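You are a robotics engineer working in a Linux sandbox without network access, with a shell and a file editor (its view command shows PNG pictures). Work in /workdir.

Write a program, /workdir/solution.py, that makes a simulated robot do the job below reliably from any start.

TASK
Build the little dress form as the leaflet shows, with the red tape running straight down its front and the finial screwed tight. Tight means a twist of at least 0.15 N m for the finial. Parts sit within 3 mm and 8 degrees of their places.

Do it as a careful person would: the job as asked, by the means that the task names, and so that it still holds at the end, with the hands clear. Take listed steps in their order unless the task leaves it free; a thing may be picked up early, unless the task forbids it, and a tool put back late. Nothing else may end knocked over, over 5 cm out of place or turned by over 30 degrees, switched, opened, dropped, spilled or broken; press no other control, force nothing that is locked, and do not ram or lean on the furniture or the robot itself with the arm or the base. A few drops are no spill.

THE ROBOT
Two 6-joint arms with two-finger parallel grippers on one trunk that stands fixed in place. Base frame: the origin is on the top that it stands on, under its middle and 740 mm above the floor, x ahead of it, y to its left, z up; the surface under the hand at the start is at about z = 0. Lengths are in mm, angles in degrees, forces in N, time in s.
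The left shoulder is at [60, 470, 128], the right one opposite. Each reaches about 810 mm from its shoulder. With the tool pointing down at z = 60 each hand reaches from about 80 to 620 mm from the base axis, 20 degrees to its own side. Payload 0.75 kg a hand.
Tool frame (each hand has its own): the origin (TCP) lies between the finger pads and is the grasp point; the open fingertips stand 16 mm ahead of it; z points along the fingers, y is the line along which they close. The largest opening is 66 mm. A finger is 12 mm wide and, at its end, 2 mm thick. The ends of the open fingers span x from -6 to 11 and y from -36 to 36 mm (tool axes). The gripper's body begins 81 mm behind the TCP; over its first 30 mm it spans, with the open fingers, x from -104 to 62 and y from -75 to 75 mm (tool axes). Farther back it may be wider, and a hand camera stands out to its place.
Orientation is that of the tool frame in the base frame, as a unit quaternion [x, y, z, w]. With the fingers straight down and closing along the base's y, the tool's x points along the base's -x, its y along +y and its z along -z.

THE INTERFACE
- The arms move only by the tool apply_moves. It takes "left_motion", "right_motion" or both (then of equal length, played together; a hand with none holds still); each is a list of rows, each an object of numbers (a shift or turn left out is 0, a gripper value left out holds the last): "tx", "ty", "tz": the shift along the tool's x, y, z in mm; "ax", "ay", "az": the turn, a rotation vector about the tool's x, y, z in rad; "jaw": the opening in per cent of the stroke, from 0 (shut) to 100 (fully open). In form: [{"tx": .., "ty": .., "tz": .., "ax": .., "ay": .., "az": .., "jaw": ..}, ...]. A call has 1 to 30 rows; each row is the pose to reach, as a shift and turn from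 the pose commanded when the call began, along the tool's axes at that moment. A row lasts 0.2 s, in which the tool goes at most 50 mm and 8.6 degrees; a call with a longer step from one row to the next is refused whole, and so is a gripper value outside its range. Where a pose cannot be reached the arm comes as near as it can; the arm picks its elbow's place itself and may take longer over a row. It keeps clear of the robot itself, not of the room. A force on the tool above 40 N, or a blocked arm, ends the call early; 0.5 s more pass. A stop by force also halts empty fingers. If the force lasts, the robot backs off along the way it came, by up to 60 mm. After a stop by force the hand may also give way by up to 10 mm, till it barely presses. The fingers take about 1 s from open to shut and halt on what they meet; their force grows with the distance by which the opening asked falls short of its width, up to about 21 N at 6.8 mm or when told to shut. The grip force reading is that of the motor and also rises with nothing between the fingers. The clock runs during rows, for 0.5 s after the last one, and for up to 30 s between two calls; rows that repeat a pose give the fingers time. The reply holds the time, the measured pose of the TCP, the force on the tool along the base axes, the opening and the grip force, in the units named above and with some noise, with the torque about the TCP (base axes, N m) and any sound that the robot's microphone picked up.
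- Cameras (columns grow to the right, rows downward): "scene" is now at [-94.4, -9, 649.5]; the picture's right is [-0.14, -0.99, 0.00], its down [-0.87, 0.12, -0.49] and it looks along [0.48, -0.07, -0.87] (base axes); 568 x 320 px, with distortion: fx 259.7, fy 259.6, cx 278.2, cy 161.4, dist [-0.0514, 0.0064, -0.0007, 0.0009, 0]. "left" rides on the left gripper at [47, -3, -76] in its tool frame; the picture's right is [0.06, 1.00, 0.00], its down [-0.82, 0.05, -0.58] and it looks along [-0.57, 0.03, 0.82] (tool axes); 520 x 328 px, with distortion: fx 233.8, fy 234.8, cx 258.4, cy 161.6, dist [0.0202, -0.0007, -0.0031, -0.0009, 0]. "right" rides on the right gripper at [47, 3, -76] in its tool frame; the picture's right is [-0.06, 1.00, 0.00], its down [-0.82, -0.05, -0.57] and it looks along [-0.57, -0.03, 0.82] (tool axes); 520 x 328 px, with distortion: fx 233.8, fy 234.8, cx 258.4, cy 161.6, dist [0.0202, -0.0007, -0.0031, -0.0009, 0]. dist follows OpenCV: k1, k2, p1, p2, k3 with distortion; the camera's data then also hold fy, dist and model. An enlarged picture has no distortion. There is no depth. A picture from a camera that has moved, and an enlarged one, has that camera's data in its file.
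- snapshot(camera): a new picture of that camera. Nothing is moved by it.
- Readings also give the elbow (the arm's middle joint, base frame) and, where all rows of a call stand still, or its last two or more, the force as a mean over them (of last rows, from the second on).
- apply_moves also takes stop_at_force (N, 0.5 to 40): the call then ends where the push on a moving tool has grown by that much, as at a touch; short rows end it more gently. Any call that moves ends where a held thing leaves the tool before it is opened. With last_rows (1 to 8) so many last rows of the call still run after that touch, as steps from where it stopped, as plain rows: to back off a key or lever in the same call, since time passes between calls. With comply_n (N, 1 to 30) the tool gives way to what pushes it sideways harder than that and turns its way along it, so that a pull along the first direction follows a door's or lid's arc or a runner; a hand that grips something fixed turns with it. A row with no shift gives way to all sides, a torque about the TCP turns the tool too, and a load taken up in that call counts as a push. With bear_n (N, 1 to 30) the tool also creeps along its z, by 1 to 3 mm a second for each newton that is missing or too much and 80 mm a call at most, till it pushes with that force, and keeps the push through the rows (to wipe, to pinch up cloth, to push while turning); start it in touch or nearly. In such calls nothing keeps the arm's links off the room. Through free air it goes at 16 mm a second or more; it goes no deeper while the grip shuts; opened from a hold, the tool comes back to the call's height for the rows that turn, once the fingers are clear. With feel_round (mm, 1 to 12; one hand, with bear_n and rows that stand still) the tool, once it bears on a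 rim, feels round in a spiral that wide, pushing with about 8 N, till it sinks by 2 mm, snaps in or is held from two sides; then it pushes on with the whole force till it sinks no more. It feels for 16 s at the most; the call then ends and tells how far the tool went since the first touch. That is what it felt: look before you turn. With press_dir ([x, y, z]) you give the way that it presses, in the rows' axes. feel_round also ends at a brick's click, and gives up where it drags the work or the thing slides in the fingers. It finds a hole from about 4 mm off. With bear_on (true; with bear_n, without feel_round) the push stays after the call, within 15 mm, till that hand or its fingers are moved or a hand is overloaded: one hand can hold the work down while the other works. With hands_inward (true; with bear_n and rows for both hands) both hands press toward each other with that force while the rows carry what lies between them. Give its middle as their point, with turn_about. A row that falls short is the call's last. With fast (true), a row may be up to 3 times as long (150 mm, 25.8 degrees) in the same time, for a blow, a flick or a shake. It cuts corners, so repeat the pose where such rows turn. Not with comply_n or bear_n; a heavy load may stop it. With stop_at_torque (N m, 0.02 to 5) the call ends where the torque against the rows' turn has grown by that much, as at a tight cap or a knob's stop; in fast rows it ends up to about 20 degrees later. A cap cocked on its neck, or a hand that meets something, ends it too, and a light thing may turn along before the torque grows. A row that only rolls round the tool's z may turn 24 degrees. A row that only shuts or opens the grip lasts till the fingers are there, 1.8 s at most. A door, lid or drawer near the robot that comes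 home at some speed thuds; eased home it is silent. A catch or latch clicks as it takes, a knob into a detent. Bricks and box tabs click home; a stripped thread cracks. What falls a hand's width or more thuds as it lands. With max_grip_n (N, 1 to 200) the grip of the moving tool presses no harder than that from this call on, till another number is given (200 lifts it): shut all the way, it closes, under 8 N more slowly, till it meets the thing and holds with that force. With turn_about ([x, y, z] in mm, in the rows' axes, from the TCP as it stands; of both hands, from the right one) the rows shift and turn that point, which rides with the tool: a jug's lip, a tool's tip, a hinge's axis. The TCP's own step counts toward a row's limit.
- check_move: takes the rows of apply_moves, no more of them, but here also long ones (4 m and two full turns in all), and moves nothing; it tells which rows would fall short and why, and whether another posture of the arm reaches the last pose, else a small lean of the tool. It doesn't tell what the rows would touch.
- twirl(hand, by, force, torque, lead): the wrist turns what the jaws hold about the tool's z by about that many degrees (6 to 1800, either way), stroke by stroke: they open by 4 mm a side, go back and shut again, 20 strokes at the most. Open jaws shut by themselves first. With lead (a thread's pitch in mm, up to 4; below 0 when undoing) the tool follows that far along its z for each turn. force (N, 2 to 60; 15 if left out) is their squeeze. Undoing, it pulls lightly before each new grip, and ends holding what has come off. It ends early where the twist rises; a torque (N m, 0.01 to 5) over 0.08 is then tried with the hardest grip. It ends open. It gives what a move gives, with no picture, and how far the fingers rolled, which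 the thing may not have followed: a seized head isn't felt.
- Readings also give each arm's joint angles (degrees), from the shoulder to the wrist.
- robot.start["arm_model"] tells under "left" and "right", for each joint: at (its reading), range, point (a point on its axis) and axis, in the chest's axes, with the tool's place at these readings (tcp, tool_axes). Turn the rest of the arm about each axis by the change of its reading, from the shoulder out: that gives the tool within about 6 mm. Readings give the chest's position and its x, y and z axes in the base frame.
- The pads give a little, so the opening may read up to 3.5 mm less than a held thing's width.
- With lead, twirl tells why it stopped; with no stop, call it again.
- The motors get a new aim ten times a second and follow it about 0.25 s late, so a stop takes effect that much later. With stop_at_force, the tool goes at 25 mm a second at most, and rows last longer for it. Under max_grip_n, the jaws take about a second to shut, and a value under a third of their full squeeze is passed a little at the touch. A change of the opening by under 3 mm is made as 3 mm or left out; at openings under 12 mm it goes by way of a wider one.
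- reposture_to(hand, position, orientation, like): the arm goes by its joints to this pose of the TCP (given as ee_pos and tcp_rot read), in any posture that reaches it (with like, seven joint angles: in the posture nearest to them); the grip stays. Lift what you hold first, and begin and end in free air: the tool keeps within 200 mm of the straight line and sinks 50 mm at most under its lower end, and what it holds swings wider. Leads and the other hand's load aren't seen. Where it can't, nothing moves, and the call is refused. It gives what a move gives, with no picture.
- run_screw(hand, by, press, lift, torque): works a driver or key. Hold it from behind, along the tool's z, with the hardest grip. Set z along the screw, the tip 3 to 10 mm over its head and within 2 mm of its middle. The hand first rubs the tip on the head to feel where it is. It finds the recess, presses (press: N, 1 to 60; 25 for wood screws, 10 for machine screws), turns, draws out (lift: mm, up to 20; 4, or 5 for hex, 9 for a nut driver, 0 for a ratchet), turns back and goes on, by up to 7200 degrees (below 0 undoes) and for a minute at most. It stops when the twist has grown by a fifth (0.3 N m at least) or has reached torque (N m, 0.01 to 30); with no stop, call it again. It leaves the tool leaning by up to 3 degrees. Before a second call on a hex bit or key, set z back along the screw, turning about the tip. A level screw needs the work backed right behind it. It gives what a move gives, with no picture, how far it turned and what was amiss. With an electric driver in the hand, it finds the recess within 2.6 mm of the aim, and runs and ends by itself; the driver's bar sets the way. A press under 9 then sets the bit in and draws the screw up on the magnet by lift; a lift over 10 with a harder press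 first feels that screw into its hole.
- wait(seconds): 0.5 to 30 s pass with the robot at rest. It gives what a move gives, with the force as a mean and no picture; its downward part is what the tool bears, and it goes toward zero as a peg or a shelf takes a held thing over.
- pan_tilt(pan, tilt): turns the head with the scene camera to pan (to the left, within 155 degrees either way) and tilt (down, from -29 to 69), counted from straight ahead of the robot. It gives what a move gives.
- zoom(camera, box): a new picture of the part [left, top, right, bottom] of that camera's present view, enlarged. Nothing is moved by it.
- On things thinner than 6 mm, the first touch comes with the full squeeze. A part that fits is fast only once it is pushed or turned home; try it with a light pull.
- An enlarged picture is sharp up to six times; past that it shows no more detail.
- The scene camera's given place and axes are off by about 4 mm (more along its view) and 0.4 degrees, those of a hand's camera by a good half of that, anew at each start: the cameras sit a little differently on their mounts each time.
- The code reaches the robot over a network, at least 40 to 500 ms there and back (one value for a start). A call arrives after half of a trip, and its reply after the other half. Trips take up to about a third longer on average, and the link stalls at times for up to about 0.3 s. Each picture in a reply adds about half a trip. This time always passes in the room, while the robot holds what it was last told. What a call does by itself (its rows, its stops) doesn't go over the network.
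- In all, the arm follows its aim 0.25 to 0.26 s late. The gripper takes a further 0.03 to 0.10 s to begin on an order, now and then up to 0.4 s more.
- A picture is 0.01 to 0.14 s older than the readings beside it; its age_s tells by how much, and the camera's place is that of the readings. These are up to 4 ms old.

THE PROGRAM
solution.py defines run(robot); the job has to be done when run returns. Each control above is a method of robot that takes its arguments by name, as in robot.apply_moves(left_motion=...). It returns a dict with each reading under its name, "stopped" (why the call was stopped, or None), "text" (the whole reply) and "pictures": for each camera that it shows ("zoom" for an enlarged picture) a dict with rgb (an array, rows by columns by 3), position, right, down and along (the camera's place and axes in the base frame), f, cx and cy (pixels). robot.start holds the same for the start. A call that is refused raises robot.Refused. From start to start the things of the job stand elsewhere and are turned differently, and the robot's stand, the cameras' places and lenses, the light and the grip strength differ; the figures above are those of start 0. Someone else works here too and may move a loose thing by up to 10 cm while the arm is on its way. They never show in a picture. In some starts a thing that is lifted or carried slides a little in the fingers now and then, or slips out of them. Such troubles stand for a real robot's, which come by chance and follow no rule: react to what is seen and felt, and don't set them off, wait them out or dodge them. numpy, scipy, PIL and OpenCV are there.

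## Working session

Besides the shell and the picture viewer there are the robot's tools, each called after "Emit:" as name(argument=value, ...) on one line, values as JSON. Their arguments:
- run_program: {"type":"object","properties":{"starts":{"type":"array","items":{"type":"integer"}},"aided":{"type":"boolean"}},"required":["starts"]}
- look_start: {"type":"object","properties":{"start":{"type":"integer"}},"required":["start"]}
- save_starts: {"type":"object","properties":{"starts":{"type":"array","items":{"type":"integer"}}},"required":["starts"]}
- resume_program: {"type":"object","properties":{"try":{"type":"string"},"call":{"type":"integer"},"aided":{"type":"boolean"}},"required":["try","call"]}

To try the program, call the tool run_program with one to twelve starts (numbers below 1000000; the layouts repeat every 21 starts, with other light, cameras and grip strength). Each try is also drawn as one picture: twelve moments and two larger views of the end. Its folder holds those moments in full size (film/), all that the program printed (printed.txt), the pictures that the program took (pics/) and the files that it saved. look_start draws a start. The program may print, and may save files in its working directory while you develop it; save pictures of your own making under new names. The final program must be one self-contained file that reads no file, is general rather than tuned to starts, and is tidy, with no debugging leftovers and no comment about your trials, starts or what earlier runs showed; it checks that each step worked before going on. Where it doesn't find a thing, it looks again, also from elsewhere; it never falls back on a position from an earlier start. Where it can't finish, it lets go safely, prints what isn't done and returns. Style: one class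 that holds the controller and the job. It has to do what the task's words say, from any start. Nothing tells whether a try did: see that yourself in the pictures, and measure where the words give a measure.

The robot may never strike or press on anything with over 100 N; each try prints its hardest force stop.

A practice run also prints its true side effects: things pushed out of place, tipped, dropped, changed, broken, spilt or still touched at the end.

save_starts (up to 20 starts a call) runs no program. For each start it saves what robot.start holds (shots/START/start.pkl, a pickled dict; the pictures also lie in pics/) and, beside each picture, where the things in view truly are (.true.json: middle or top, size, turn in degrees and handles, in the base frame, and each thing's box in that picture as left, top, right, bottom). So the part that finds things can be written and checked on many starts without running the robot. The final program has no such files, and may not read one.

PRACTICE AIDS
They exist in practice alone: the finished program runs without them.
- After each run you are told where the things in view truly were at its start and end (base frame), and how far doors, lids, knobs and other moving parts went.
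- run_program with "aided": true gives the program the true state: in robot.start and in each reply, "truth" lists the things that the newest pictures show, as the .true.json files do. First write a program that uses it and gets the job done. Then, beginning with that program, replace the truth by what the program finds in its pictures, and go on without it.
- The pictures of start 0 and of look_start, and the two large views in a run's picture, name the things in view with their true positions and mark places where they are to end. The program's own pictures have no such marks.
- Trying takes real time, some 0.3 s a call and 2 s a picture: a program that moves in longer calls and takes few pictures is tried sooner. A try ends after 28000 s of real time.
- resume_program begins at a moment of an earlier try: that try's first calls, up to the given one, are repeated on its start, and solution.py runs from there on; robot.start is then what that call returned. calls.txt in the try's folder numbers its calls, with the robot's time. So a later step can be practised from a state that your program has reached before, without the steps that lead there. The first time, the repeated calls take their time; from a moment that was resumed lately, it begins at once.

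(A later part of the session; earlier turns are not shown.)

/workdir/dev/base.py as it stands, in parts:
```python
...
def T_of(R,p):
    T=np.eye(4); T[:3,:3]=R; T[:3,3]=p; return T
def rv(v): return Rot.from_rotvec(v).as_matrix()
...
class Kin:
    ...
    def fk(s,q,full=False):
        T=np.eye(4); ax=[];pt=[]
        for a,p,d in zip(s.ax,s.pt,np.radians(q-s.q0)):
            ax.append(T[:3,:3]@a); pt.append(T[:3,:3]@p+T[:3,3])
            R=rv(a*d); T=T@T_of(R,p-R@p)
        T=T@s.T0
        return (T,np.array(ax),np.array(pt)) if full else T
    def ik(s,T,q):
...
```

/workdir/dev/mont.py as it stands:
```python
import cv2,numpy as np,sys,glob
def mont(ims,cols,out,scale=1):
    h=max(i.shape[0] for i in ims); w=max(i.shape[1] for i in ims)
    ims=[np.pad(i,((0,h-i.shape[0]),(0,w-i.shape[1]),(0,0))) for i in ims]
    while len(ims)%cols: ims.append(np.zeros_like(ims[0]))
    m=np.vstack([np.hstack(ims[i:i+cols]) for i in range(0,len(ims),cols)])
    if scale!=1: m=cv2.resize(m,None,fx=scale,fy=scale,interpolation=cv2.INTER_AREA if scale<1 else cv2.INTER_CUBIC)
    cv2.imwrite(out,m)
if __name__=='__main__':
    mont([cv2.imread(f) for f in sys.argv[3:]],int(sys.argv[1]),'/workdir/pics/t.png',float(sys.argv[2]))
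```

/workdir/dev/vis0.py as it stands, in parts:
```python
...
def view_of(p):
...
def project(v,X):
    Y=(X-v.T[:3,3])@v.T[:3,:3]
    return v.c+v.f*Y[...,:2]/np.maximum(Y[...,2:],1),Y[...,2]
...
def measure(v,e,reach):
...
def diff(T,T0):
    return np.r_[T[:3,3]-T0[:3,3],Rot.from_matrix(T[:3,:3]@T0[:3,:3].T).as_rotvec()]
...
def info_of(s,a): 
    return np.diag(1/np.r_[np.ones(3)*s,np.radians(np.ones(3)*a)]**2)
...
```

View /workdir/pics/t.png

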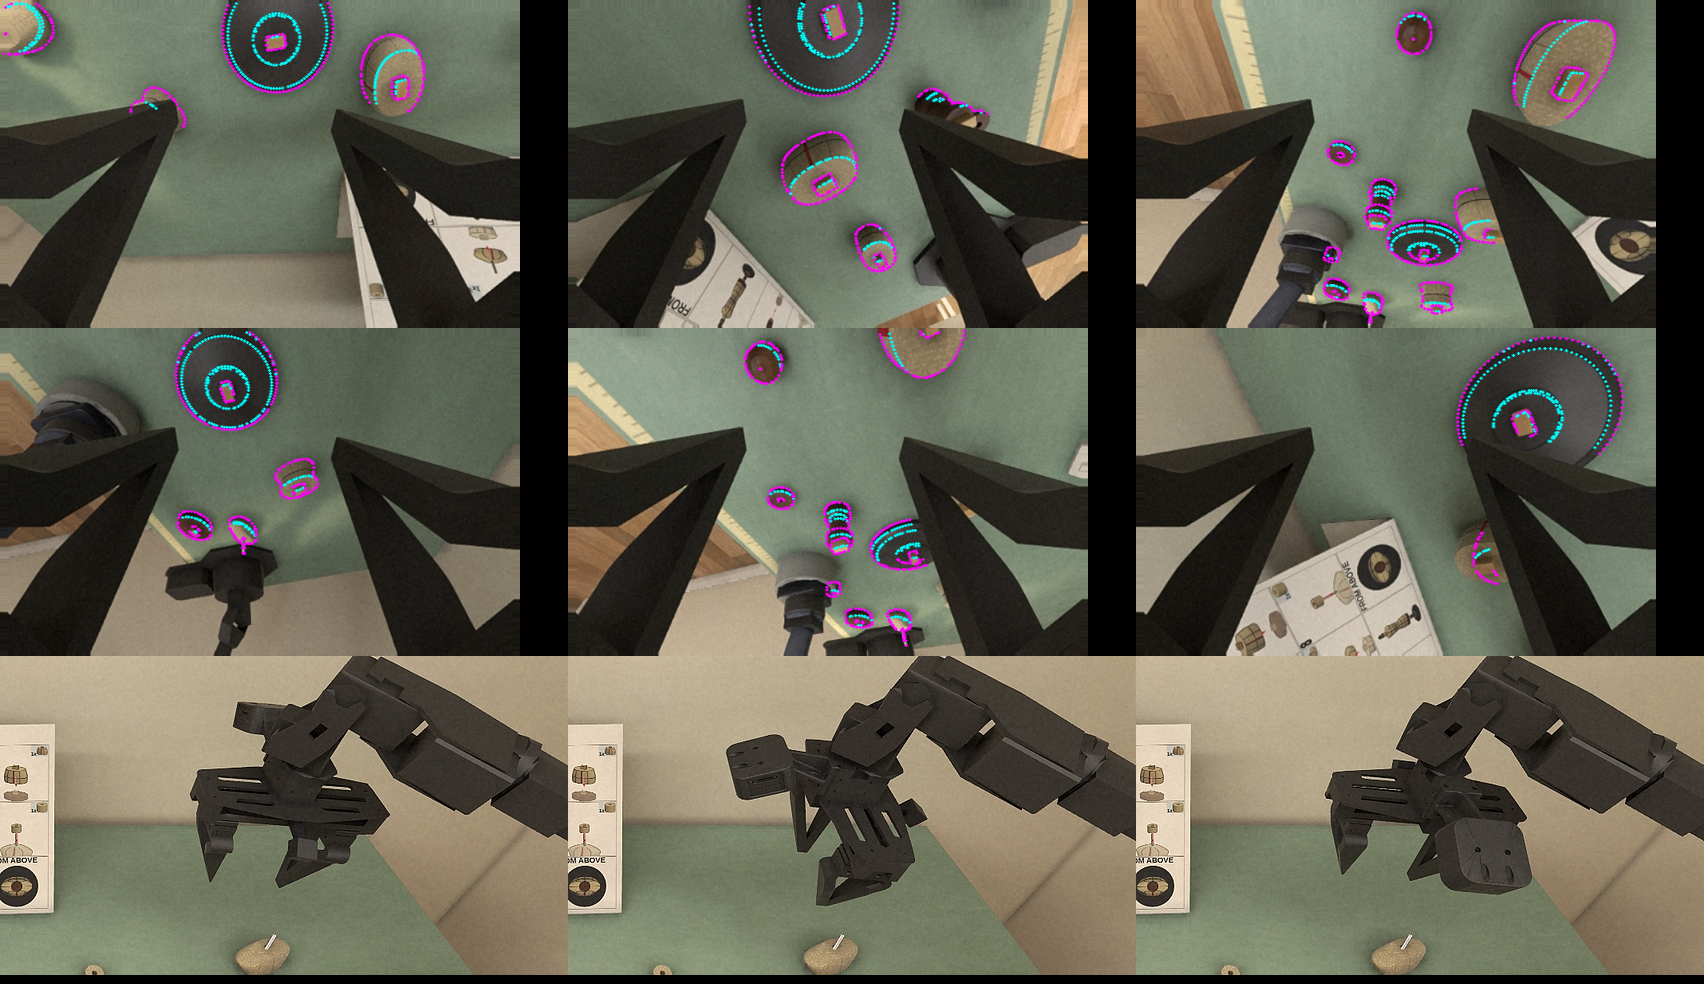

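```bash
cd /workdir/dev; cat > k2.py <<'EOF'
from vis0 import *
out=pickle.load(open('kin.pkl','rb'))
def qread(K,st,h):
    T=T_of(Rot.from_quat(st[h+'_tcp_rot']).as_matrix(),st[h+'_ee_pos'])
    return K.ik(T,np.array(st[h+'_joint angles'])[[0,1,3,4,5,6]]),T
if __name__=='__main__':
  for s,h in ((12,'left'),(0,'right')):
    S=pickle.load(open(f'../shots/{s}/start.pkl','rb'))
    K=Kin(S['arm_model'][h],np.array(S['chest position']),S['chest axes'])
    print(s,h)
    for o in out:
        if f'start{s}/' not in o['f'] or o['tag'][1:]!=h: continue
        q,T=qread(K,o['state'],h); Tt=o['cam']@np.linalg.inv(o['rcam'])@T
        qt=K.ik(Tt,q); qc=K.ik(o['cmd'][h],q)
        print(o['tag'][0],np.round(q).astype(int),qt-q,diff(Tt,T)[:3].round(1),(q-qc),'%.1f'%(o['sd'][3:].max()*57))
EOF
python3 k2.py
```

```text
12 left
k [ 76  -9  98 -14  98 101] [-0.81 -0.55  0.09  6.89 -0.89  0.81] [-18.4  -5.9  -2.2] [ 0.35 -0.37  0.6  -0.34  0.38  0.26] 0.6
k [ 77  -5 110 -26  76  17] [-0.81 -1.62  1.2   6.8  -1.26  0.81] [-17.8   1.7  -5.7] [ 0.15 -0.36  0.05 -0.44  0.03  0.65] 0.7
k [ 82 -12 115   0  77 142] [-0.58 -1.34  0.7   6.62 -1.66  1.12] [-18.8  -4.9   4.6] [ 0.22  1.13 -0.25 -0.71  0.05  0.43] 0.3
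k [ 83 -22 118   2 101  93] [ 0.79 -1.94  1.13  6.9  -1.99  1.93] [-26.   -2.5   1.6] [ 0.48  1.03 -0.5  -0.6  -0.02  0.89] 0.7
r [ 83 -22 119   2 101  93] [ 0.97 -1.89  1.01  6.91 -1.95  2.21] [-26.5  -2.9   1.9] [ 0.55  0.79  0.68 -0.33 -0.02  0.51] 0.7
r [ 83 -23 118   2 102  93] [ 0.96 -1.65  0.87  6.91 -1.87  2.24] [-26.4  -3.4   1.8] [ 0.48 -0.14 -0.44 -0.76  0.28  0.43] 0.7
k [ 73  23  56  -3  95 140] [-1.59 -2.76  3.49  6.92 -3.4  -0.01] [-10.8  -0.9   5.6] [ 0.31  0.    0.49 -0.28  0.41 -0.33] 0.3
k [ 58 -12 122   0  83 -77] [-1.36 -2.23  1.42  6.71 -1.94 -0.05] [-14.9  -9.1   3. ] [ 0.46  0.87 -0.37 -0.47  0.13  0.73] 0.2
k [ 90 -20 128  -3  69  48] [ 0.43 -1.47  0.71  6.18 -1.47  2.14] [-21.9  -1.2   2.9] [ 0.13  0.95 -0.15 -0.43  0.19  0.28] 0.2
k [ 61 -14 106  -2  78 -18] [-1.37 -2.39  1.64  6.53 -1.87  0.14] [-14.5  -4.    5.2] [ 0.46 -0.34  0.89 -0.63 -0.5   0.49] 0.2
r [ 61 -13 105  -2  79 -18] [-1.41 -2.38  1.69  6.57 -1.91  0.02] [-14.3  -4.    5.3] [ 0.42  1.15 -0.43 -0.39  0.23  0.49] 0.2
r [ 61 -14 106  -2  78 -18] [-1.39 -2.41  1.74  6.63 -1.99  0.09] [-14.6  -4.2   4.7] [ 0.26 -0.46  0.85 -0.81 -0.26  0.31] 0.2
k [ 78 -23 110  -4 107  33] [ 0.34 -1.38  0.37  6.92 -1.05  2.  ] [-23.7  -4.7   1.6] [ 0.41  0.94 -0.39 -0.33 -0.36  0.33] 0.4
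k [ 67 -36 139   8  72   5] [-0.48 -2.62  0.98  6.55 -1.13  1.24] [-18.   -7.6   7.3] [ 0.06  0.41 -0.32 -0.9   0.33  0.45] 0.2
k [ 60  -3 110   5  88 -18] [-1.6  -2.06  1.91  7.03 -2.45 -0.12] [-14.   -8.3   3.4] [-0.13 -0.28  0.73 -0.17 -0.4   0.1 ] 0.2
k [  42  -36  140   11   62 -126] [-2.76 -2.65  1.12  7.19 -0.8  -1.14] [-7.  -8.1  9. ] [ 0.45  0.39 -0.31 -0.84  0.01  0.63] 0.2
r [  42  -37  141   11   62 -127] [-2.7  -2.59  1.07  7.1  -0.83 -1.07] [-6.6 -8.6  9.1] [ 0.04 -0.45  0.69 -0.24  0.02 -0.14] 0.2
r [  42  -35  139   11   62 -127] [-2.9  -2.49  1.05  7.33 -0.76 -1.32] [-6.5 -8.3  9.2] [-0.22  0.78 -0.82 -0.61  0.14  0.14] 0.2
k [ 73  42  29  -7 107 -68] [-1.79 -4.98  8.4   7.   -5.99  0.07] [-7.   0.2  2.7] [ 0.04  0.14  0.41 -0.47 -0.08 -0.4 ] 0.3
k [ 72  29  65 -12 104 -48] [-1.83 -2.23  3.08  7.37 -3.24  0.04] [-10.8  -1.   -2.7] [ 0.34  1.99 -0.1  -0.49  0.04  0.02] 0.2
k [ 70 -23 122  12  61  13] [-1.01 -2.21  1.7   6.45 -2.42  0.58] [-11.5  -4.3   8.6] [ 0.43  0.93 -0.04 -0.89  0.07  0.21] 0.3
k [ 72  16  88   4  73 121] [-1.63 -2.3   2.67  7.13 -3.21 -0.45] [-9.7 -3.2  7.4] [ 0.12 -0.04  0.32 -0.72  0.2   0.17] 0.3
r [ 71  16  88   4  73 121] [-1.51 -2.31  2.63  7.01 -3.17 -0.34] [-10.2  -3.4   7.5] [-0.    0.06  0.38 -0.7   0.26  0.56] 0.3
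r [ 72  17  88   4  72 121] [-1.54 -2.26  2.57  7.04 -3.13 -0.37] [-9.8 -3.5  7.8] [ 0.52  1.71  0.04 -0.62 -0.38  0.42] 0.3
k [ 71  19  74   2  88 163] [-1.32 -2.15  2.64  6.61 -3.06  0.15] [-11.9  -3.6   5.3] [ 0.44  0.04  0.39 -0.59  0.01 -0.19] 0.4
k [ 58 -22 119   3  84  57] [-1.49 -1.88  0.89  6.96 -1.24  0.07] [-15.1  -9.1   5.9] [ 0.11  0.87 -0.56 -0.57  0.41  0.22] 0.3
k [ 66  -2 102 -18  91   6] [-1.05 -2.39  2.23  6.84 -2.21  1.01] [-18.5  -1.5  -4.5] [-0.09 -0.06  0.56 -0.16 -0.24  0.22] 0.5
k [ 53  -7  96   3  96 -82] [-1.9  -2.01  1.54  6.89 -2.08 -0.51] [-11.6  -7.6   5.3] [ 0.35  1.07  0.6  -0.54 -0.28  0.6 ] 0.3
r [ 53  -9  95   4  97 -83] [-1.88 -1.9   1.46  6.89 -2.04 -0.5 ] [-11.7  -7.7   5.2] [ 0.65 -0.44 -0.14 -0.43  0.23  0.27] 0.3
r [ 53  -8  96   3  97 -82] [-1.86 -2.02  1.55  6.86 -2.09 -0.54] [-11.7  -7.6   5.1] [ 0.15  0.9   0.45 -0.62  0.28  0.32] 0.3
k [ 67  10  85 -10  93   5] [-1.5  -2.36  2.73  6.87 -2.99  0.1 ] [-14.1  -2.2  -1.1] [ 0.03 -0.11  0.44 -0.3   0.23 -0.14] 1.2
k [ 67   7 102   5  87 109] [-1.19 -1.72  1.66  6.81 -2.47  0.56] [-14.5  -8.    4.3] [ 0.23  1.56 -0.56 -0.61  0.41 -0.06] 0.3
0 right
k [ 71   4 103   0  62 -48] [ 1.76  0.7  -0.28 -4.18 -1.44  1.86] [ 2.2  6.4 -1.9] [-0.19 -0.17  3.84  0.06 -3.43  0.07] 0.2
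k [ 77  26  74  -8  90 162] [ 2.06  0.93 -0.55 -4.08 -1.57  2.16] [-0.2  9.6 -3.3] [ 0.07 -0.59  4.68 -0.03 -4.2   0.4 ] 0.1
k [ 89 -41 124  -7  95  64] [ 3.03  0.88  0.24 -3.87 -2.22  3.17] [ 4.9 10.1 -1.1] [ 0.79 -1.17  4.34 -0.08 -3.2   1.23] 0.3
k [ 78 -35 119  -5  96  37] [ 1.85  2.29 -1.46 -3.43 -0.95  1.7 ] [ 8.3 11.4  1.7] [ 0.33 -1.93  5.2  -0.27 -3.49  0.45] 0.7
r [ 78 -35 119  -5  96  37] [ 1.82  2.55 -1.66 -3.43 -0.83  1.65] [ 8.7 11.9  1.9] [-0.17 -2.16  5.25 -0.11 -2.97  0.05] 0.7
r [ 78 -33 118  -5  96  37] [ 2.03  2.42 -1.57 -3.46 -0.87  1.86] [ 7.8 12.   1.6] [ 0.13 -0.6   4.09 -0.24 -3.59 -0.14] 0.8
k [ 49   5 106  28  73 -42] [ 1.97  0.23  0.5  -3.97 -2.29  1.96] [  0.6  -0.1 -10. ] [-0.07  0.59  3.16  0.24 -2.88 -2.  ] 0.1
k [ 81   4  86 -15  92 -16] [ 1.9   0.88 -0.5  -3.97 -1.19  1.86] [2.  9.2 0.8] [ 0.14 -0.18  5.76  0.22 -4.11  1.11] 0.3
k [ 70  18  70  -3  83 -97] [ 2.03  1.1  -1.01 -4.46 -1.09  2.19] [ 1.   9.3 -1.4] [ 0.22 -1.5   5.93 -0.22 -3.95  0.19] 0.2
k [ 67  28  66  13 104 149] [ 2.25  0.38 -0.04 -4.01 -2.16  2.41] [-1.5  7.1 -7.4] [ 0.14 -1.09  5.08 -0.54 -4.32 -1.41] 0.2
r [ 67  30  65  13 104 149] [ 2.26  0.38 -0.04 -4.01 -2.18  2.42] [-1.8  7.  -7.6] [-0.17  1.24  4.42 -0.46 -4.06 -1.31] 0.2
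r [ 67  28  66  13 105 149] [ 2.26  0.3  -0.02 -4.03 -2.18  2.45] [-1.6  6.9 -7. ] [ 0.12 -1.05  5.39 -0.34 -3.9  -1.  ] 0.2
k [ 73  12  96 -19  71 -70] [ 2.04  0.84 -0.46 -4.31 -1.13  2.3 ] [ 0.8 10.3  1. ] [-0.05  2.04  2.92 -0.09 -3.17  1.43] 0.3
k [ 94 -18 124  -6  74  49] [ 2.23  0.76  0.11 -3.88 -2.07  2.27] [ 1.6  8.7 -2.1] [ 0.4   1.05  3.41 -0.5  -3.92  0.65] 0.2
k [ 65   6  89  14  80 156] [ 1.89 -0.02  0.87 -3.86 -2.79  2.25] [ 1.7  4.4 -6.5] [-0.02 -0.72  4.61  0.07 -3.69 -1.42] 0.2
k [ 84 -29 120   0  73 128] [ 3.36  0.6   0.46 -4.85 -2.59  3.65] [ 1.   8.6 -2.2] [-0.06 -0.01  3.97 -0.03 -3.33  0.3 ] 0.4
r [ 85 -29 120  -1  73 128] [ 3.29  0.53  0.43 -4.88 -2.49  3.57] [ 1.2  8.3 -1.6] [ 0.03 -0.05  4.2  -0.62 -3.93  0.11] 0.4
r [ 85 -30 120  -1  73 128] [ 3.28  0.68  0.37 -4.83 -2.48  3.58] [ 1.4  8.7 -2. ] [ 0.36 -1.01  4.78 -0.2  -3.47  0.38] 0.4
k [ 69 -12 108  -4  85 -74] [ 2.5   0.73  0.06 -4.25 -1.78  2.74] [ 4.4  7.  -2.5] [ 0.02 -0.81  4.6   0.08 -3.75  0.44] 0.4
k [ 67  21  70   0 108 -36] [ 1.93  0.37  0.2  -3.92 -1.81  2.21] [ 1.8  5.6 -5. ] [ 0.07 -0.98  5.25 -0.2  -4.11 -0.25] 0.1
k [ 41  -7  99   8  99 -60] [ 2.3   0.06  0.68 -3.96 -2.09  2.46] [ 4.1  1.1 -6.3] [-0.35  0.66  3.99 -0.17 -3.49 -0.84] 0.2
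k [  54    4   99   22   68 -106] [ 1.89  0.83 -0.46 -4.33 -1.72  1.81] [ 3.3  4.1 -7.1] [-0.53 -0.12  3.86  0.49 -2.93 -2.03] 0.2
r [  55    6   99   23   67 -105] [ 1.94  0.83 -0.43 -4.34 -1.75  1.81] [ 2.6  4.2 -7.5] [-0.06  1.8   3.89  0.95 -3.62 -1.49] 0.2
r [  55    4   99   22   68 -106] [ 1.86  0.79 -0.4  -4.28 -1.78  1.79] [ 3.3  4.3 -7. ] [-0.14 -0.24  3.27  0.34 -3.27 -1.75] 0.2
k [ 43 -19 122  12  80 -29] [ 2.33  0.06  0.59 -3.94 -2.17  2.43] [ 4.5 -0.6 -5.9] [-0.64  1.11  3.02  0.46 -3.3  -2.02] 0.2
k [  38   -3  105   12   96 -136] [ 2.67  0.    0.58 -4.03 -2.29  2.94] [ 2.6  1.2 -7.3] [-0.31 -0.04  4.08 -0.06 -3.95 -1.11] 0.2
k [ 62 -28 123   8  83 -15] [ 2.68  0.44  0.36 -4.04 -2.21  2.79] [ 5.8  3.4 -4.7] [-0.36  0.11  3.89  0.37 -3.55 -1.29] 0.2
k [ 66  -3  93   7  95 115] [ 1.22  0.55  0.55 -3.08 -2.45  1.79] [ 6.1  5.  -7.7] [-0.11 -1.22  5.11 -0.15 -4.27 -0.9 ] 0.6
r [ 65  -3  93   7  96 115] [ 1.33  0.31  0.69 -3.15 -2.53  1.89] [ 5.5  4.6 -7. ] [-0.15 -1.23  4.31 -0.14 -4.04 -0.87] 0.6
r [ 65  -1  94   7  96 115] [ 2.11  0.71  0.18 -3.71 -2.17  2.58] [ 3.5  6.3 -7.2] [-0.23  0.32  5.14 -0.04 -3.53 -0.87] 0.7
k [ 66  19  82  14  85 -95] [ 1.79  0.88 -0.51 -4.02 -1.63  1.89] [ 2.6  5.6 -7.6] [-0.03 -0.54  4.29 -0.23 -3.4  -0.69] 0.2
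k [80 12 99 -6 93 94] [ 1.77  0.5   0.12 -3.42 -1.9   1.89] [ 2.8  6.4 -4.3] [ 0.02  1.97  2.89 -0.08 -3.93  0.37] 0.2
```

```bash
cd /workdir/dev; cat > k3.py <<'EOF'
from k2 import *
from scipy.optimize import least_squares
import sys
def model(K,q,x,C,sg):
    T,ax,pt=K.fk(q,True)
    g=np.array([0,0,-1.])
    tau=np.array([np.cross(T[:3,3]-100*T[:3,2]-pt[i],g)@ax[i] for i in range(6)])/400
    T=K.fk(q+x[:6]+x[18:24]*tau+x[24:30]*sg+x[30:36]*np.radians(q-[70,0,90,0,90,0]))
    T=T_of(rv(np.radians(x[9:12])),x[6:9])@T
    return T@C@T_of(rv(np.radians(x[15:18])),x[12:15])
for s in (12,0,8,3):
  for h in ('left','right'):
    S=pickle.load(open(f'../shots/{s}/start.pkl','rb'))
    K=Kin(S['arm_model'][h],np.array(S['chest position']),S['chest axes'])
    D=[]
    for o in out:
        if f'start{s}/' not in o['f'] or o['tag'][1:]!=h or o['g']<.7 or o['sd'][3:].max()*57>.45: continue
        q,T=qread(K,o['state'],h); qc=K.ik(o['cmd'][h],q)
        D.append([q,np.linalg.inv(T)@o['rcam'],o,q-qc])
    m=np.mean([d[3] for d in D],0)
    for use in ([0,1,2,3,4,5]+list(range(12,18)),list(range(9))+list(range(12,18)),list(range(18)),list(range(24)),list(range(30)),list(range(24))+list(range(30,36))):
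        def f(y,raw=False):
            x=np.zeros(36); x[use]=y; r=[]
            for q,C,o,e in D:
                M=model(K,q,x,C,np.sign(e-m))
                if raw: r.append(diff(M@np.linalg.inv(C),o['cam']@np.linalg.inv(C))*[1,1,1,57,57,57]); continue
                T0=T_of(np.eye(3),o['piv']); dd=diff(M@np.linalg.inv(o['cam'])@T0,T0)
                L=np.linalg.cholesky(np.linalg.inv(np.linalg.inv(o['H'])+np.linalg.inv(info_of(.4,.05)))); r.append(L.T@dd)
            return np.array(r) if raw else np.r_[np.ravel(r),y/np.r_[[10]*6,[30]*3,[3]*3,[3]*3,[.4]*3,[2]*18][use]]
        r=least_squares(f,np.zeros(len(use)),loss='soft_l1')
        x=np.zeros(36); x[use]=r.x
        print(s,h,len(use),'cost %.0f'%r.cost,np.sqrt((f(r.x,True)**2).mean(0)), end=' ')
        if len(use)==15: print(x[:18])
        elif len(use)==30 and 24 in use: print(x[6:12],x[18:30])
        elif len(use)==30: print(x[30:])
        else: print()
EOF
time python3 k3.py
```

```text
12 left 12 cost 219 [1.78 1.74 3.28 0.23 0.2  0.17] 
12 left 15 cost 55 [0.63 0.67 0.65 0.22 0.2  0.15] [-2.18 -0.32 -0.3   6.9  -1.83 -0.7  -7.86  6.33 -1.59  0.    0.    0.    0.1   0.28 -1.26 -0.01  0.08  0.05]
12 left 18 cost 49 [0.61 0.69 0.67 0.21 0.17 0.15] 
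12 left 24 cost 46 [0.6  0.62 0.74 0.18 0.19 0.15] 
12 left 30 cost 43 [0.6  0.65 0.73 0.19 0.18 0.12] [-3.31  5.27  2.14 -0.55 -0.39  0.47] [ 0.   -0.22 -0.3   0.22  0.29 -0.   -0.01 -0.   -0.01 -0.    0.   -0.06]
12 left 30 cost 41 [0.57 0.58 0.69 0.18 0.18 0.13] [-0.07  0.4  -0.01  0.04 -0.2   0.03]
12 right 12 cost 56 [0.8  0.69 0.85 0.19 0.2  0.09] 
12 right 15 cost 41 [0.81 0.74 0.75 0.19 0.26 0.08] [-0.58 -0.02  0.27  1.79  0.12 -0.06  1.63 -1.2   0.1   0.    0.    0.    0.52 -1.73 -4.73 -0.11  0.04  0.04]
12 right 18 cost 27 [0.6  0.67 0.65 0.18 0.18 0.08] 
12 right 24 cost 27 [0.6  0.65 0.67 0.17 0.18 0.08] 
12 right 30 cost 27 [0.6  0.65 0.67 0.17 0.18 0.08] [ 1.86 -1.36 -1.33 -0.   -0.37  0.08] [-0.   -0.05 -0.48 -0.61 -0.05 -0.   -0.    0.   -0.    0.01  0.   -0.01]
12 right 30 cost 26 [0.6  0.59 0.64 0.16 0.18 0.08] [-0.11  0.56 -0.07  0.12 -0.06 -0.01]
0 left 12 cost 159 [2.23 1.12 0.9  0.22 0.18 0.19] 
0 left 15 cost 43 [0.95 0.57 0.72 0.16 0.26 0.14] [-0.17  0.13 -0.94 -0.08 -1.18  0.27 -8.36 -1.91 -1.87  0.    0.    0.    1.72  2.93  1.26  0.08  0.02 -0.  ]
0 left 18 cost 33 [0.81 0.48 0.64 0.17 0.2  0.14] 
0 left 24 cost 30 [0.78 0.49 0.63 0.17 0.2  0.14] 
0 left 30 cost 28 [0.78 0.49 0.63 0.17 0.2  0.14] [-5.87 -2.89 -0.16 -0.23  0.22  0.42] [-0.   -0.03 -1.   -0.16  0.2   0.   -0.01  0.01 -0.02  0.    0.02 -0.02]
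0 left 30 cost 29 [0.77 0.5  0.59 0.17 0.19 0.14] [-0.08  0.34  0.02 -0.11 -0.05 -0.01]
0 right 12 cost 124 [1.79 1.09 0.88 0.22 0.33 0.17] 
0 right 15 cost 49 [0.85 0.62 0.44 0.1  0.17 0.17] [ 0.96  0.16  0.45 -4.   -2.    1.1  -6.27  4.16 -0.59  0.    0.    0.   -1.51 -0.3  -0.4   0.17  0.15  0.12]
0 right 18 cost 36 [0.84 0.6  0.37 0.1  0.15 0.16] 
0 right 24 cost 34 [0.83 0.59 0.38 0.09 0.15 0.16] 
0 right 30 cost 33 [0.81 0.59 0.37 0.09 0.16 0.16] [-3.57  3.66 -5.4  -0.39 -0.17 -0.15] [ 0.    0.08 -0.63 -0.46 -0.23  0.    0.01  0.    0.   -0.01 -0.01 -0.01]
0 right 30 cost 28 [0.81 0.55 0.38 0.09 0.15 0.14] [ 0.21 -0.2  -0.15 -0.1  -0.26  0.01]
8 left 12 cost 202 [3.18 1.35 1.11 0.24 0.54 0.13] 
8 left 15 cost 44 [1.   0.65 0.6  0.14 0.3  0.14] [ -0.22   0.66  -0.56  -0.13  -2.09   4.89 -10.85  -0.63  -1.02   0.     0.     0.    -0.9    0.32  -2.22  -0.04   0.31   0.19]
8 left 18 cost 20 [0.76 0.42 0.47 0.11 0.22 0.11] 
8 left 24 cost 20 [0.74 0.43 0.48 0.11 0.22 0.11] 
8 left 30 cost 20 [0.74 0.42 0.48 0.11 0.21 0.11] [-5.25 -0.84 -3.22  0.14 -0.54  0.4 ] [ 0.   -0.04 -0.06 -0.39 -0.33 -0.    0.01 -0.    0.01  0.    0.    0.01]
8 left 30 cost 19 [0.73 0.43 0.47 0.11 0.21 0.1 ] [-0.02  0.24 -0.05  0.12 -0.1   0.01]
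8 right 12 cost 160 [1.46 1.3  1.17 0.26 0.28 0.12] 
8 right 15 cost 48 [0.9  0.8  0.87 0.26 0.23 0.1 ] [ 0.04 -0.2  -0.02  0.12 -2.36  4.02 -7.45  0.1   0.16  0.    0.    0.    2.    2.29 -2.14 -0.06  0.25  0.13]
8 right 18 cost 43 [0.75 0.77 0.85 0.25 0.19 0.1 ] 
8 right 24 cost 40 [0.73 0.71 0.8  0.23 0.18 0.1 ] 
8 right 30 cost 39 [0.73 0.7  0.8  0.23 0.18 0.1 ] [-5.26  0.02  2.15  0.25  0.06 -0.39] [ 0.   -0.29 -0.03 -0.33 -0.22 -0.01 -0.   -0.01  0.    0.01 -0.    0.01]
8 right 30 cost 39 [0.72 0.7  0.79 0.23 0.18 0.09] [-0.03 -0.07  0.    0.21  0.09  0.01]
3 left 12 cost 34 [0.66 0.62 0.74 0.14 0.14 0.08] 
3 left 15 cost 23 [0.51 0.57 0.58 0.14 0.13 0.08] [-0.3   0.23 -0.12  0.69 -0.27  0.44 -1.7   0.56  1.23  0.    0.    0.   -0.18 -0.28 -1.3  -0.11  0.16  0.1 ]
3 left 18 cost 23 [0.51 0.57 0.58 0.14 0.13 0.08] 
3 left 24 cost 21 [0.48 0.57 0.56 0.14 0.12 0.08] 
3 left 30 cost 20 [0.46 0.56 0.54 0.13 0.12 0.08] [-0.9   0.22  2.78 -0.15 -0.1   0.1 ] [ 0.   -0.09 -0.55  0.7   0.27  0.   -0.01 -0.01  0.   -0.02 -0.01 -0.01]
3 left 30 cost 18 [0.47 0.55 0.55 0.14 0.12 0.06] [ 0.   -0.07  0.08  0.06  0.06  0.04]
3 right 12 cost 37 [0.69 0.55 0.55 0.15 0.15 0.1 ] 
3 right 15 cost 34 [0.68 0.54 0.56 0.15 0.15 0.1 ] [ 0.04  0.21 -0.47 -0.    0.22  1.55 -0.56 -0.78 -0.17  0.    0.    0.   -2.16 -1.1   1.16 -0.04  0.2   0.17]
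3 right 18 cost 31 [0.67 0.55 0.54 0.15 0.15 0.1 ] 
3 right 24 cost 28 [0.64 0.54 0.52 0.13 0.14 0.1 ] 
3 right 30 cost 28 [0.64 0.55 0.52 0.12 0.14 0.1 ] [-0.74 -0.97 -1.6  -0.09  0.2  -0.06] [-0.   -0.13  0.12 -0.19 -0.83  0.    0.    0.    0.01  0.   -0.    0.  ]
3 right 30 cost 26 [0.65 0.53 0.48 0.13 0.14 0.1 ] [-0.   -0.38  0.13  0.13  0.01  0.  ]
real	3m4.344s
user	3m4.128s
sys	0m0.056s
```

```bash
cd /workdir/dev; cat > f1.py <<'EOF'
from vis0 import *
from mont import mont
ims=[]
for h in ('left','right'):
    A=[];Cs=[]
    for s in range(20):
        S=pickle.load(open(f'../shots/{s}/start.pkl','rb')); p=S['pictures'][h]
        v=view_of(p); A.append(v.rgb.astype(float))
        T=T_of(Rot.from_quat(S[h+'_tcp_rot']).as_matrix(), S[h+'_ee_pos']); Cs.append(np.linalg.inv(T)@v.T)
    Cs=np.array(Cs); print(h,Cs[:,:3,3].mean(0),Rot.from_matrix(Cs[:,:3,:3]).mean().as_matrix().round(4).tolist(),v.c)
    m=np.mean(A,0); ims.append(cv2.resize((255*(m/255)**.6).astype(np.uint8)[:,:,::-1],None,fx=1.8,fy=1.8))
    ims.append(cv2.resize((255*(A[3]/255)**.5).astype(np.uint8)[:,:,::-1],None,fx=1.8,fy=1.8))
mont(ims,2,'../pics/t.png')
EOF
python3 f1.py
```

```text
left [ 47.02  -2.83 -75.07] [[0.06, -0.8169, -0.5737], [0.9982, 0.0491, 0.0345], [-0.0, -0.5747, 0.8183]] [258.4 161.6]
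right [ 47.24   3.16 -75.11] [[-0.0596, -0.8167, -0.5739], [0.9982, -0.0489, -0.0341], [-0.0003, -0.5749, 0.8182]] [258.4 161.6]
```

View /workdir/pics/t.png

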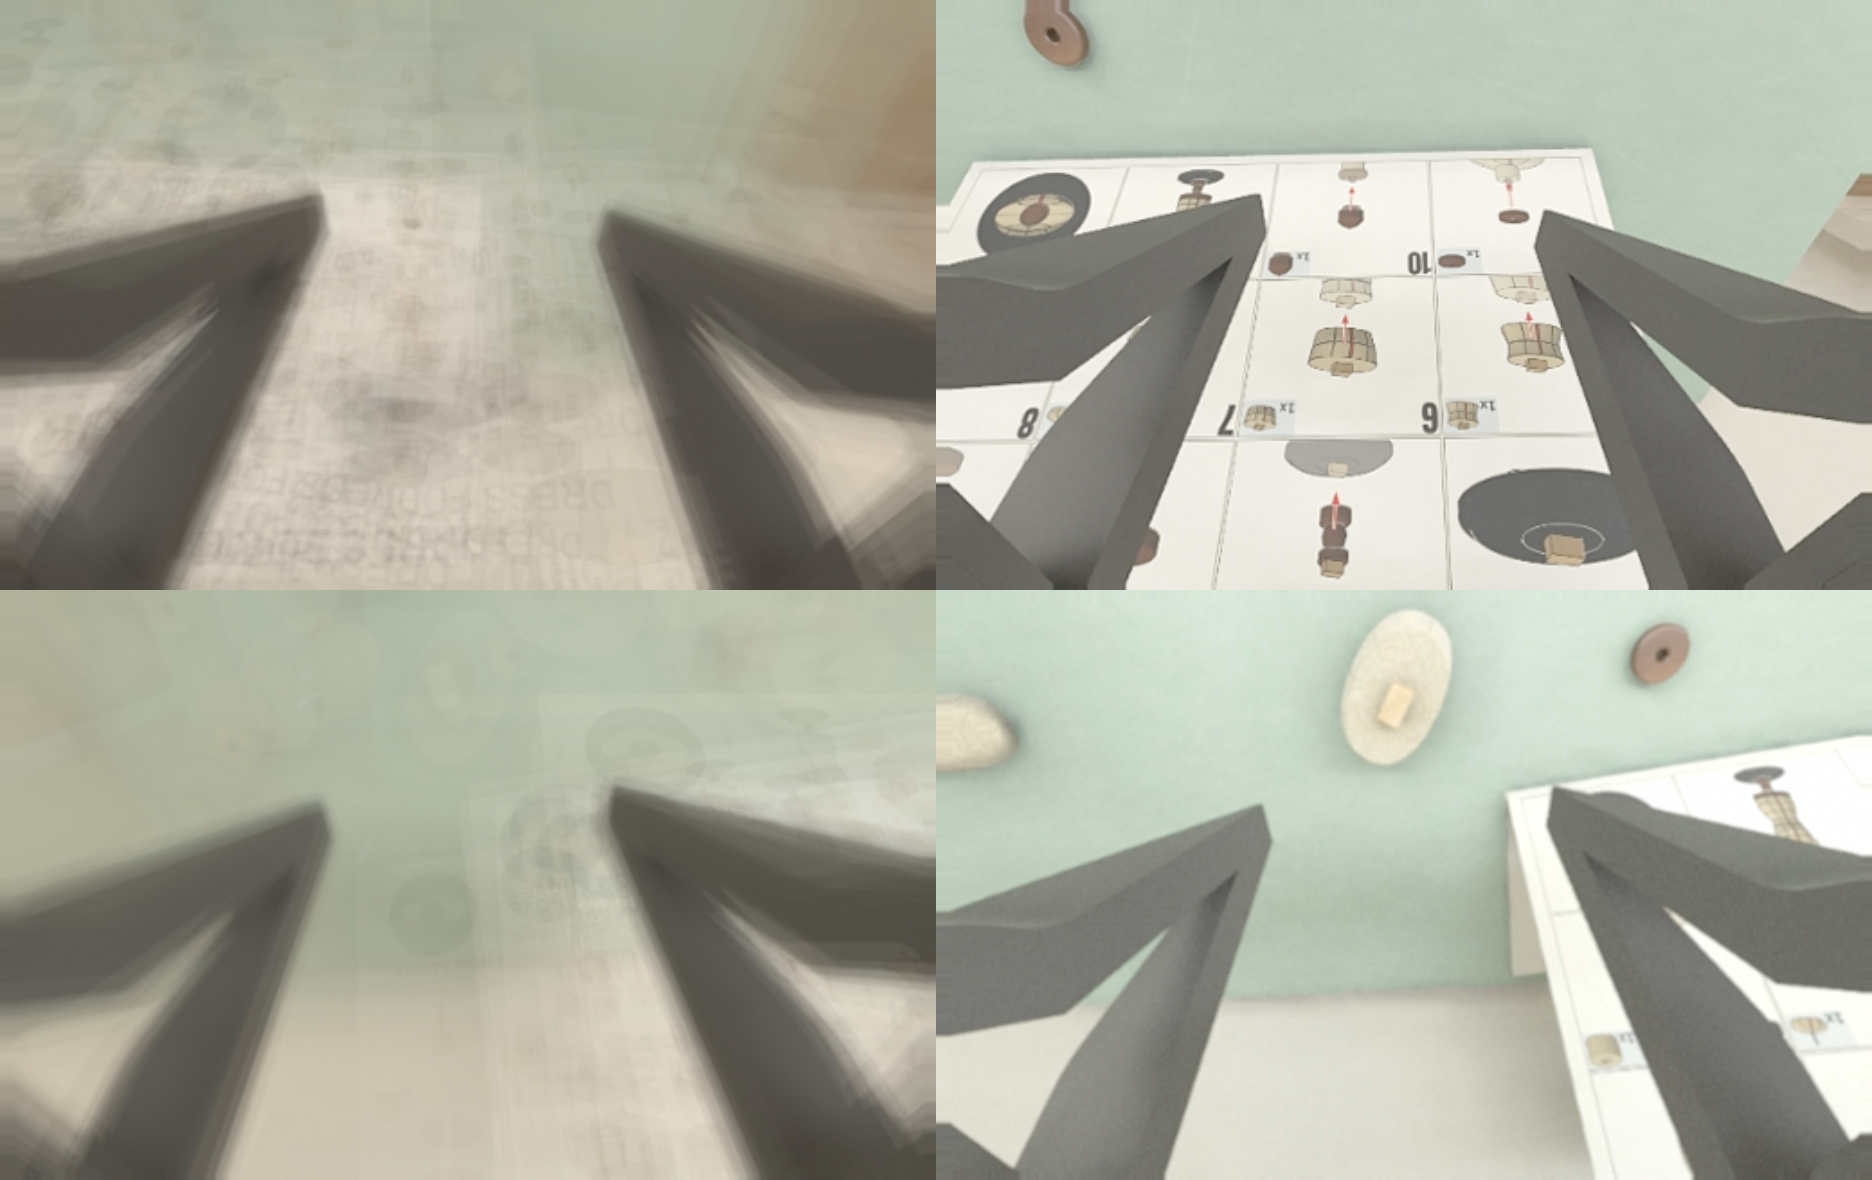

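```bash
cd /workdir/dev; cat > f2.py <<'EOF'
from vis0 import *
from mont import mont
from scipy.optimize import least_squares
C0={'left':T_of(Rot.from_matrix([[0.06,-0.8168,-0.5738],[0.9982,0.049,0.0343],[0,-0.5748,0.8183]]).as_matrix(),[47.1,-3,-75.1]),
'right':T_of(Rot.from_matrix([[-0.06,-0.8168,-0.5738],[0.9982,-0.049,-0.0343],[0,-0.5748,0.8183]]).as_matrix(),[47.1,3,-75.1])}
V=[]
for h in ('left','right'):
    for s in range(20):
        S=pickle.load(open(f'../shots/{s}/start.pkl','rb')); v=view_of(S['pictures'][h]); v.T=C0[h].copy(); v.h=h; V.append(v)
v=V[0]
def back(u,y):
    d=v.T[:3,:3]@np.r_[(np.array(u)/1.8-v.c)/v.f,1]; return v.T[:3,3]+d*(y-v.T[1,3])/d[1]
print(back((320,195),-33),back((328,232),-33),back((168,590),-33),back((609,211),33),back((598,245),33),back((712,590),33))
Pn=np.array([back((936,315),50),back((609,211),33.5),back((598,245),33),back((712,590),33)]); print(Pn)
def samples(Pn):
    out=[];tt=[]
    for sg in (1,-1):
        Q=Pn*[1,sg,1]
        for a,b,ts in ((0,1,np.linspace(.45,.97,14)),(1,2,np.linspace(.2,.8,6)),(2,3,np.linspace(.03,.9,18))):
            out.append(Q[a]+ts[:,None]*(Q[b]-Q[a])); tt.append(np.tile((Q[b]-Q[a])*sg,(len(ts),1)))
    return np.vstack(out),np.vstack(tt)
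X=np.zeros((40,6))
def cam(k,x): return C0[V[k].h]@T_of(rv(np.radians(x[3:])),x[:3])
for reach in (10,8,5,4,3,2,2):
    M=[]; P,t=samples(Pn)
    for k,v in enumerate(V):
        v.T=cam(k,X[k]); uv=project(v,P)[0]; d=project(v,P+t*.01)[0]-uv; m=d[:,::-1]*[1,-1]; m/=np.linalg.norm(m,axis=1,keepdims=True)
        off,st=measure(v,NS(uv=uv,m=m),reach); M.append((uv+off[:,None]*m,m,(st>.15)&(uv[:,1]<322)))
    def f(y):
        P,_=samples(y[:12].reshape(4,3)); Xs=y[12:].reshape(40,6); r=[]
        for k,v in enumerate(V):
            v.T=cam(k,Xs[k]); r.append(((project(v,P)[0]-M[k][0])*M[k][1]).sum(1)*M[k][2]/.5)
        return np.r_[np.ravel(r),(Xs/[1.5,1.5,1.5,.15,.15,.15]).ravel(),(y[:12]-Pn.ravel())/3]
    r=least_squares(f,np.r_[Pn.ravel(),X.ravel()],loss='soft_l1',max_nfev=4)
    Pn=r.x[:12].reshape(4,3); X=r.x[12:].reshape(40,6)
print(Pn,np.median(np.abs(r.fun[:3000]))*.5); print(X.std(0),X.mean(0))
Xt=np.array([np.r_[C0[V[k].h][:3,:3]@X[k,:3],X[k,3:]] for k in range(40)]); print(Xt.std(0))
for s in (12,0,8,3): print(s,X[s],X[20+s])
EOF
time python3 f2.py
```

```text
[  8.94 -33.    13.61] [ -1.17 -33.    15.46] [ -9.39 -33.   -55.76] [ 7.96 33.   16.03] [-1.62 33.   17.03] [-14.43  33.   -52.57]
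[[ 21.68  50.   -39.03]
 [  7.42  33.5   17.3 ]
 [ -1.62  33.    17.03]
 [-14.43  33.   -52.57]]
[[ 21.74  50.02 -39.01]
 [  7.63  33.35  17.47]
 [ -1.75  32.99  17.01]
 [-14.52  33.23 -52.56]] 0.4178195446729642
[0.35 0.52 0.38 0.69 0.5  0.21] [0.05 0.01 0.   0.   0.08 0.06]
[0.62 0.35 0.19 0.69 0.5  0.21]
12 [ 0.09  0.07 -0.26  0.04  0.08 -0.36] [-0.02 -1.37 -0.9   1.75 -0.03 -0.05]
0 [ 0.13  0.56  0.28 -0.84  0.32  0.33] [-0.38 -0.2   0.08  0.4  -0.19  0.25]
8 [-0.   -0.16 -0.5  -0.   -0.03  0.06] [ 0.27  0.73  0.07 -0.92  0.31  0.28]
3 [ 0.02 -0.27 -0.39  0.41  0.    0.04] [-0.06 -0.15 -0.02  0.21 -0.01  0.29]
real	0m3.727s
user	0m5.745s
sys	0m0.172s
```

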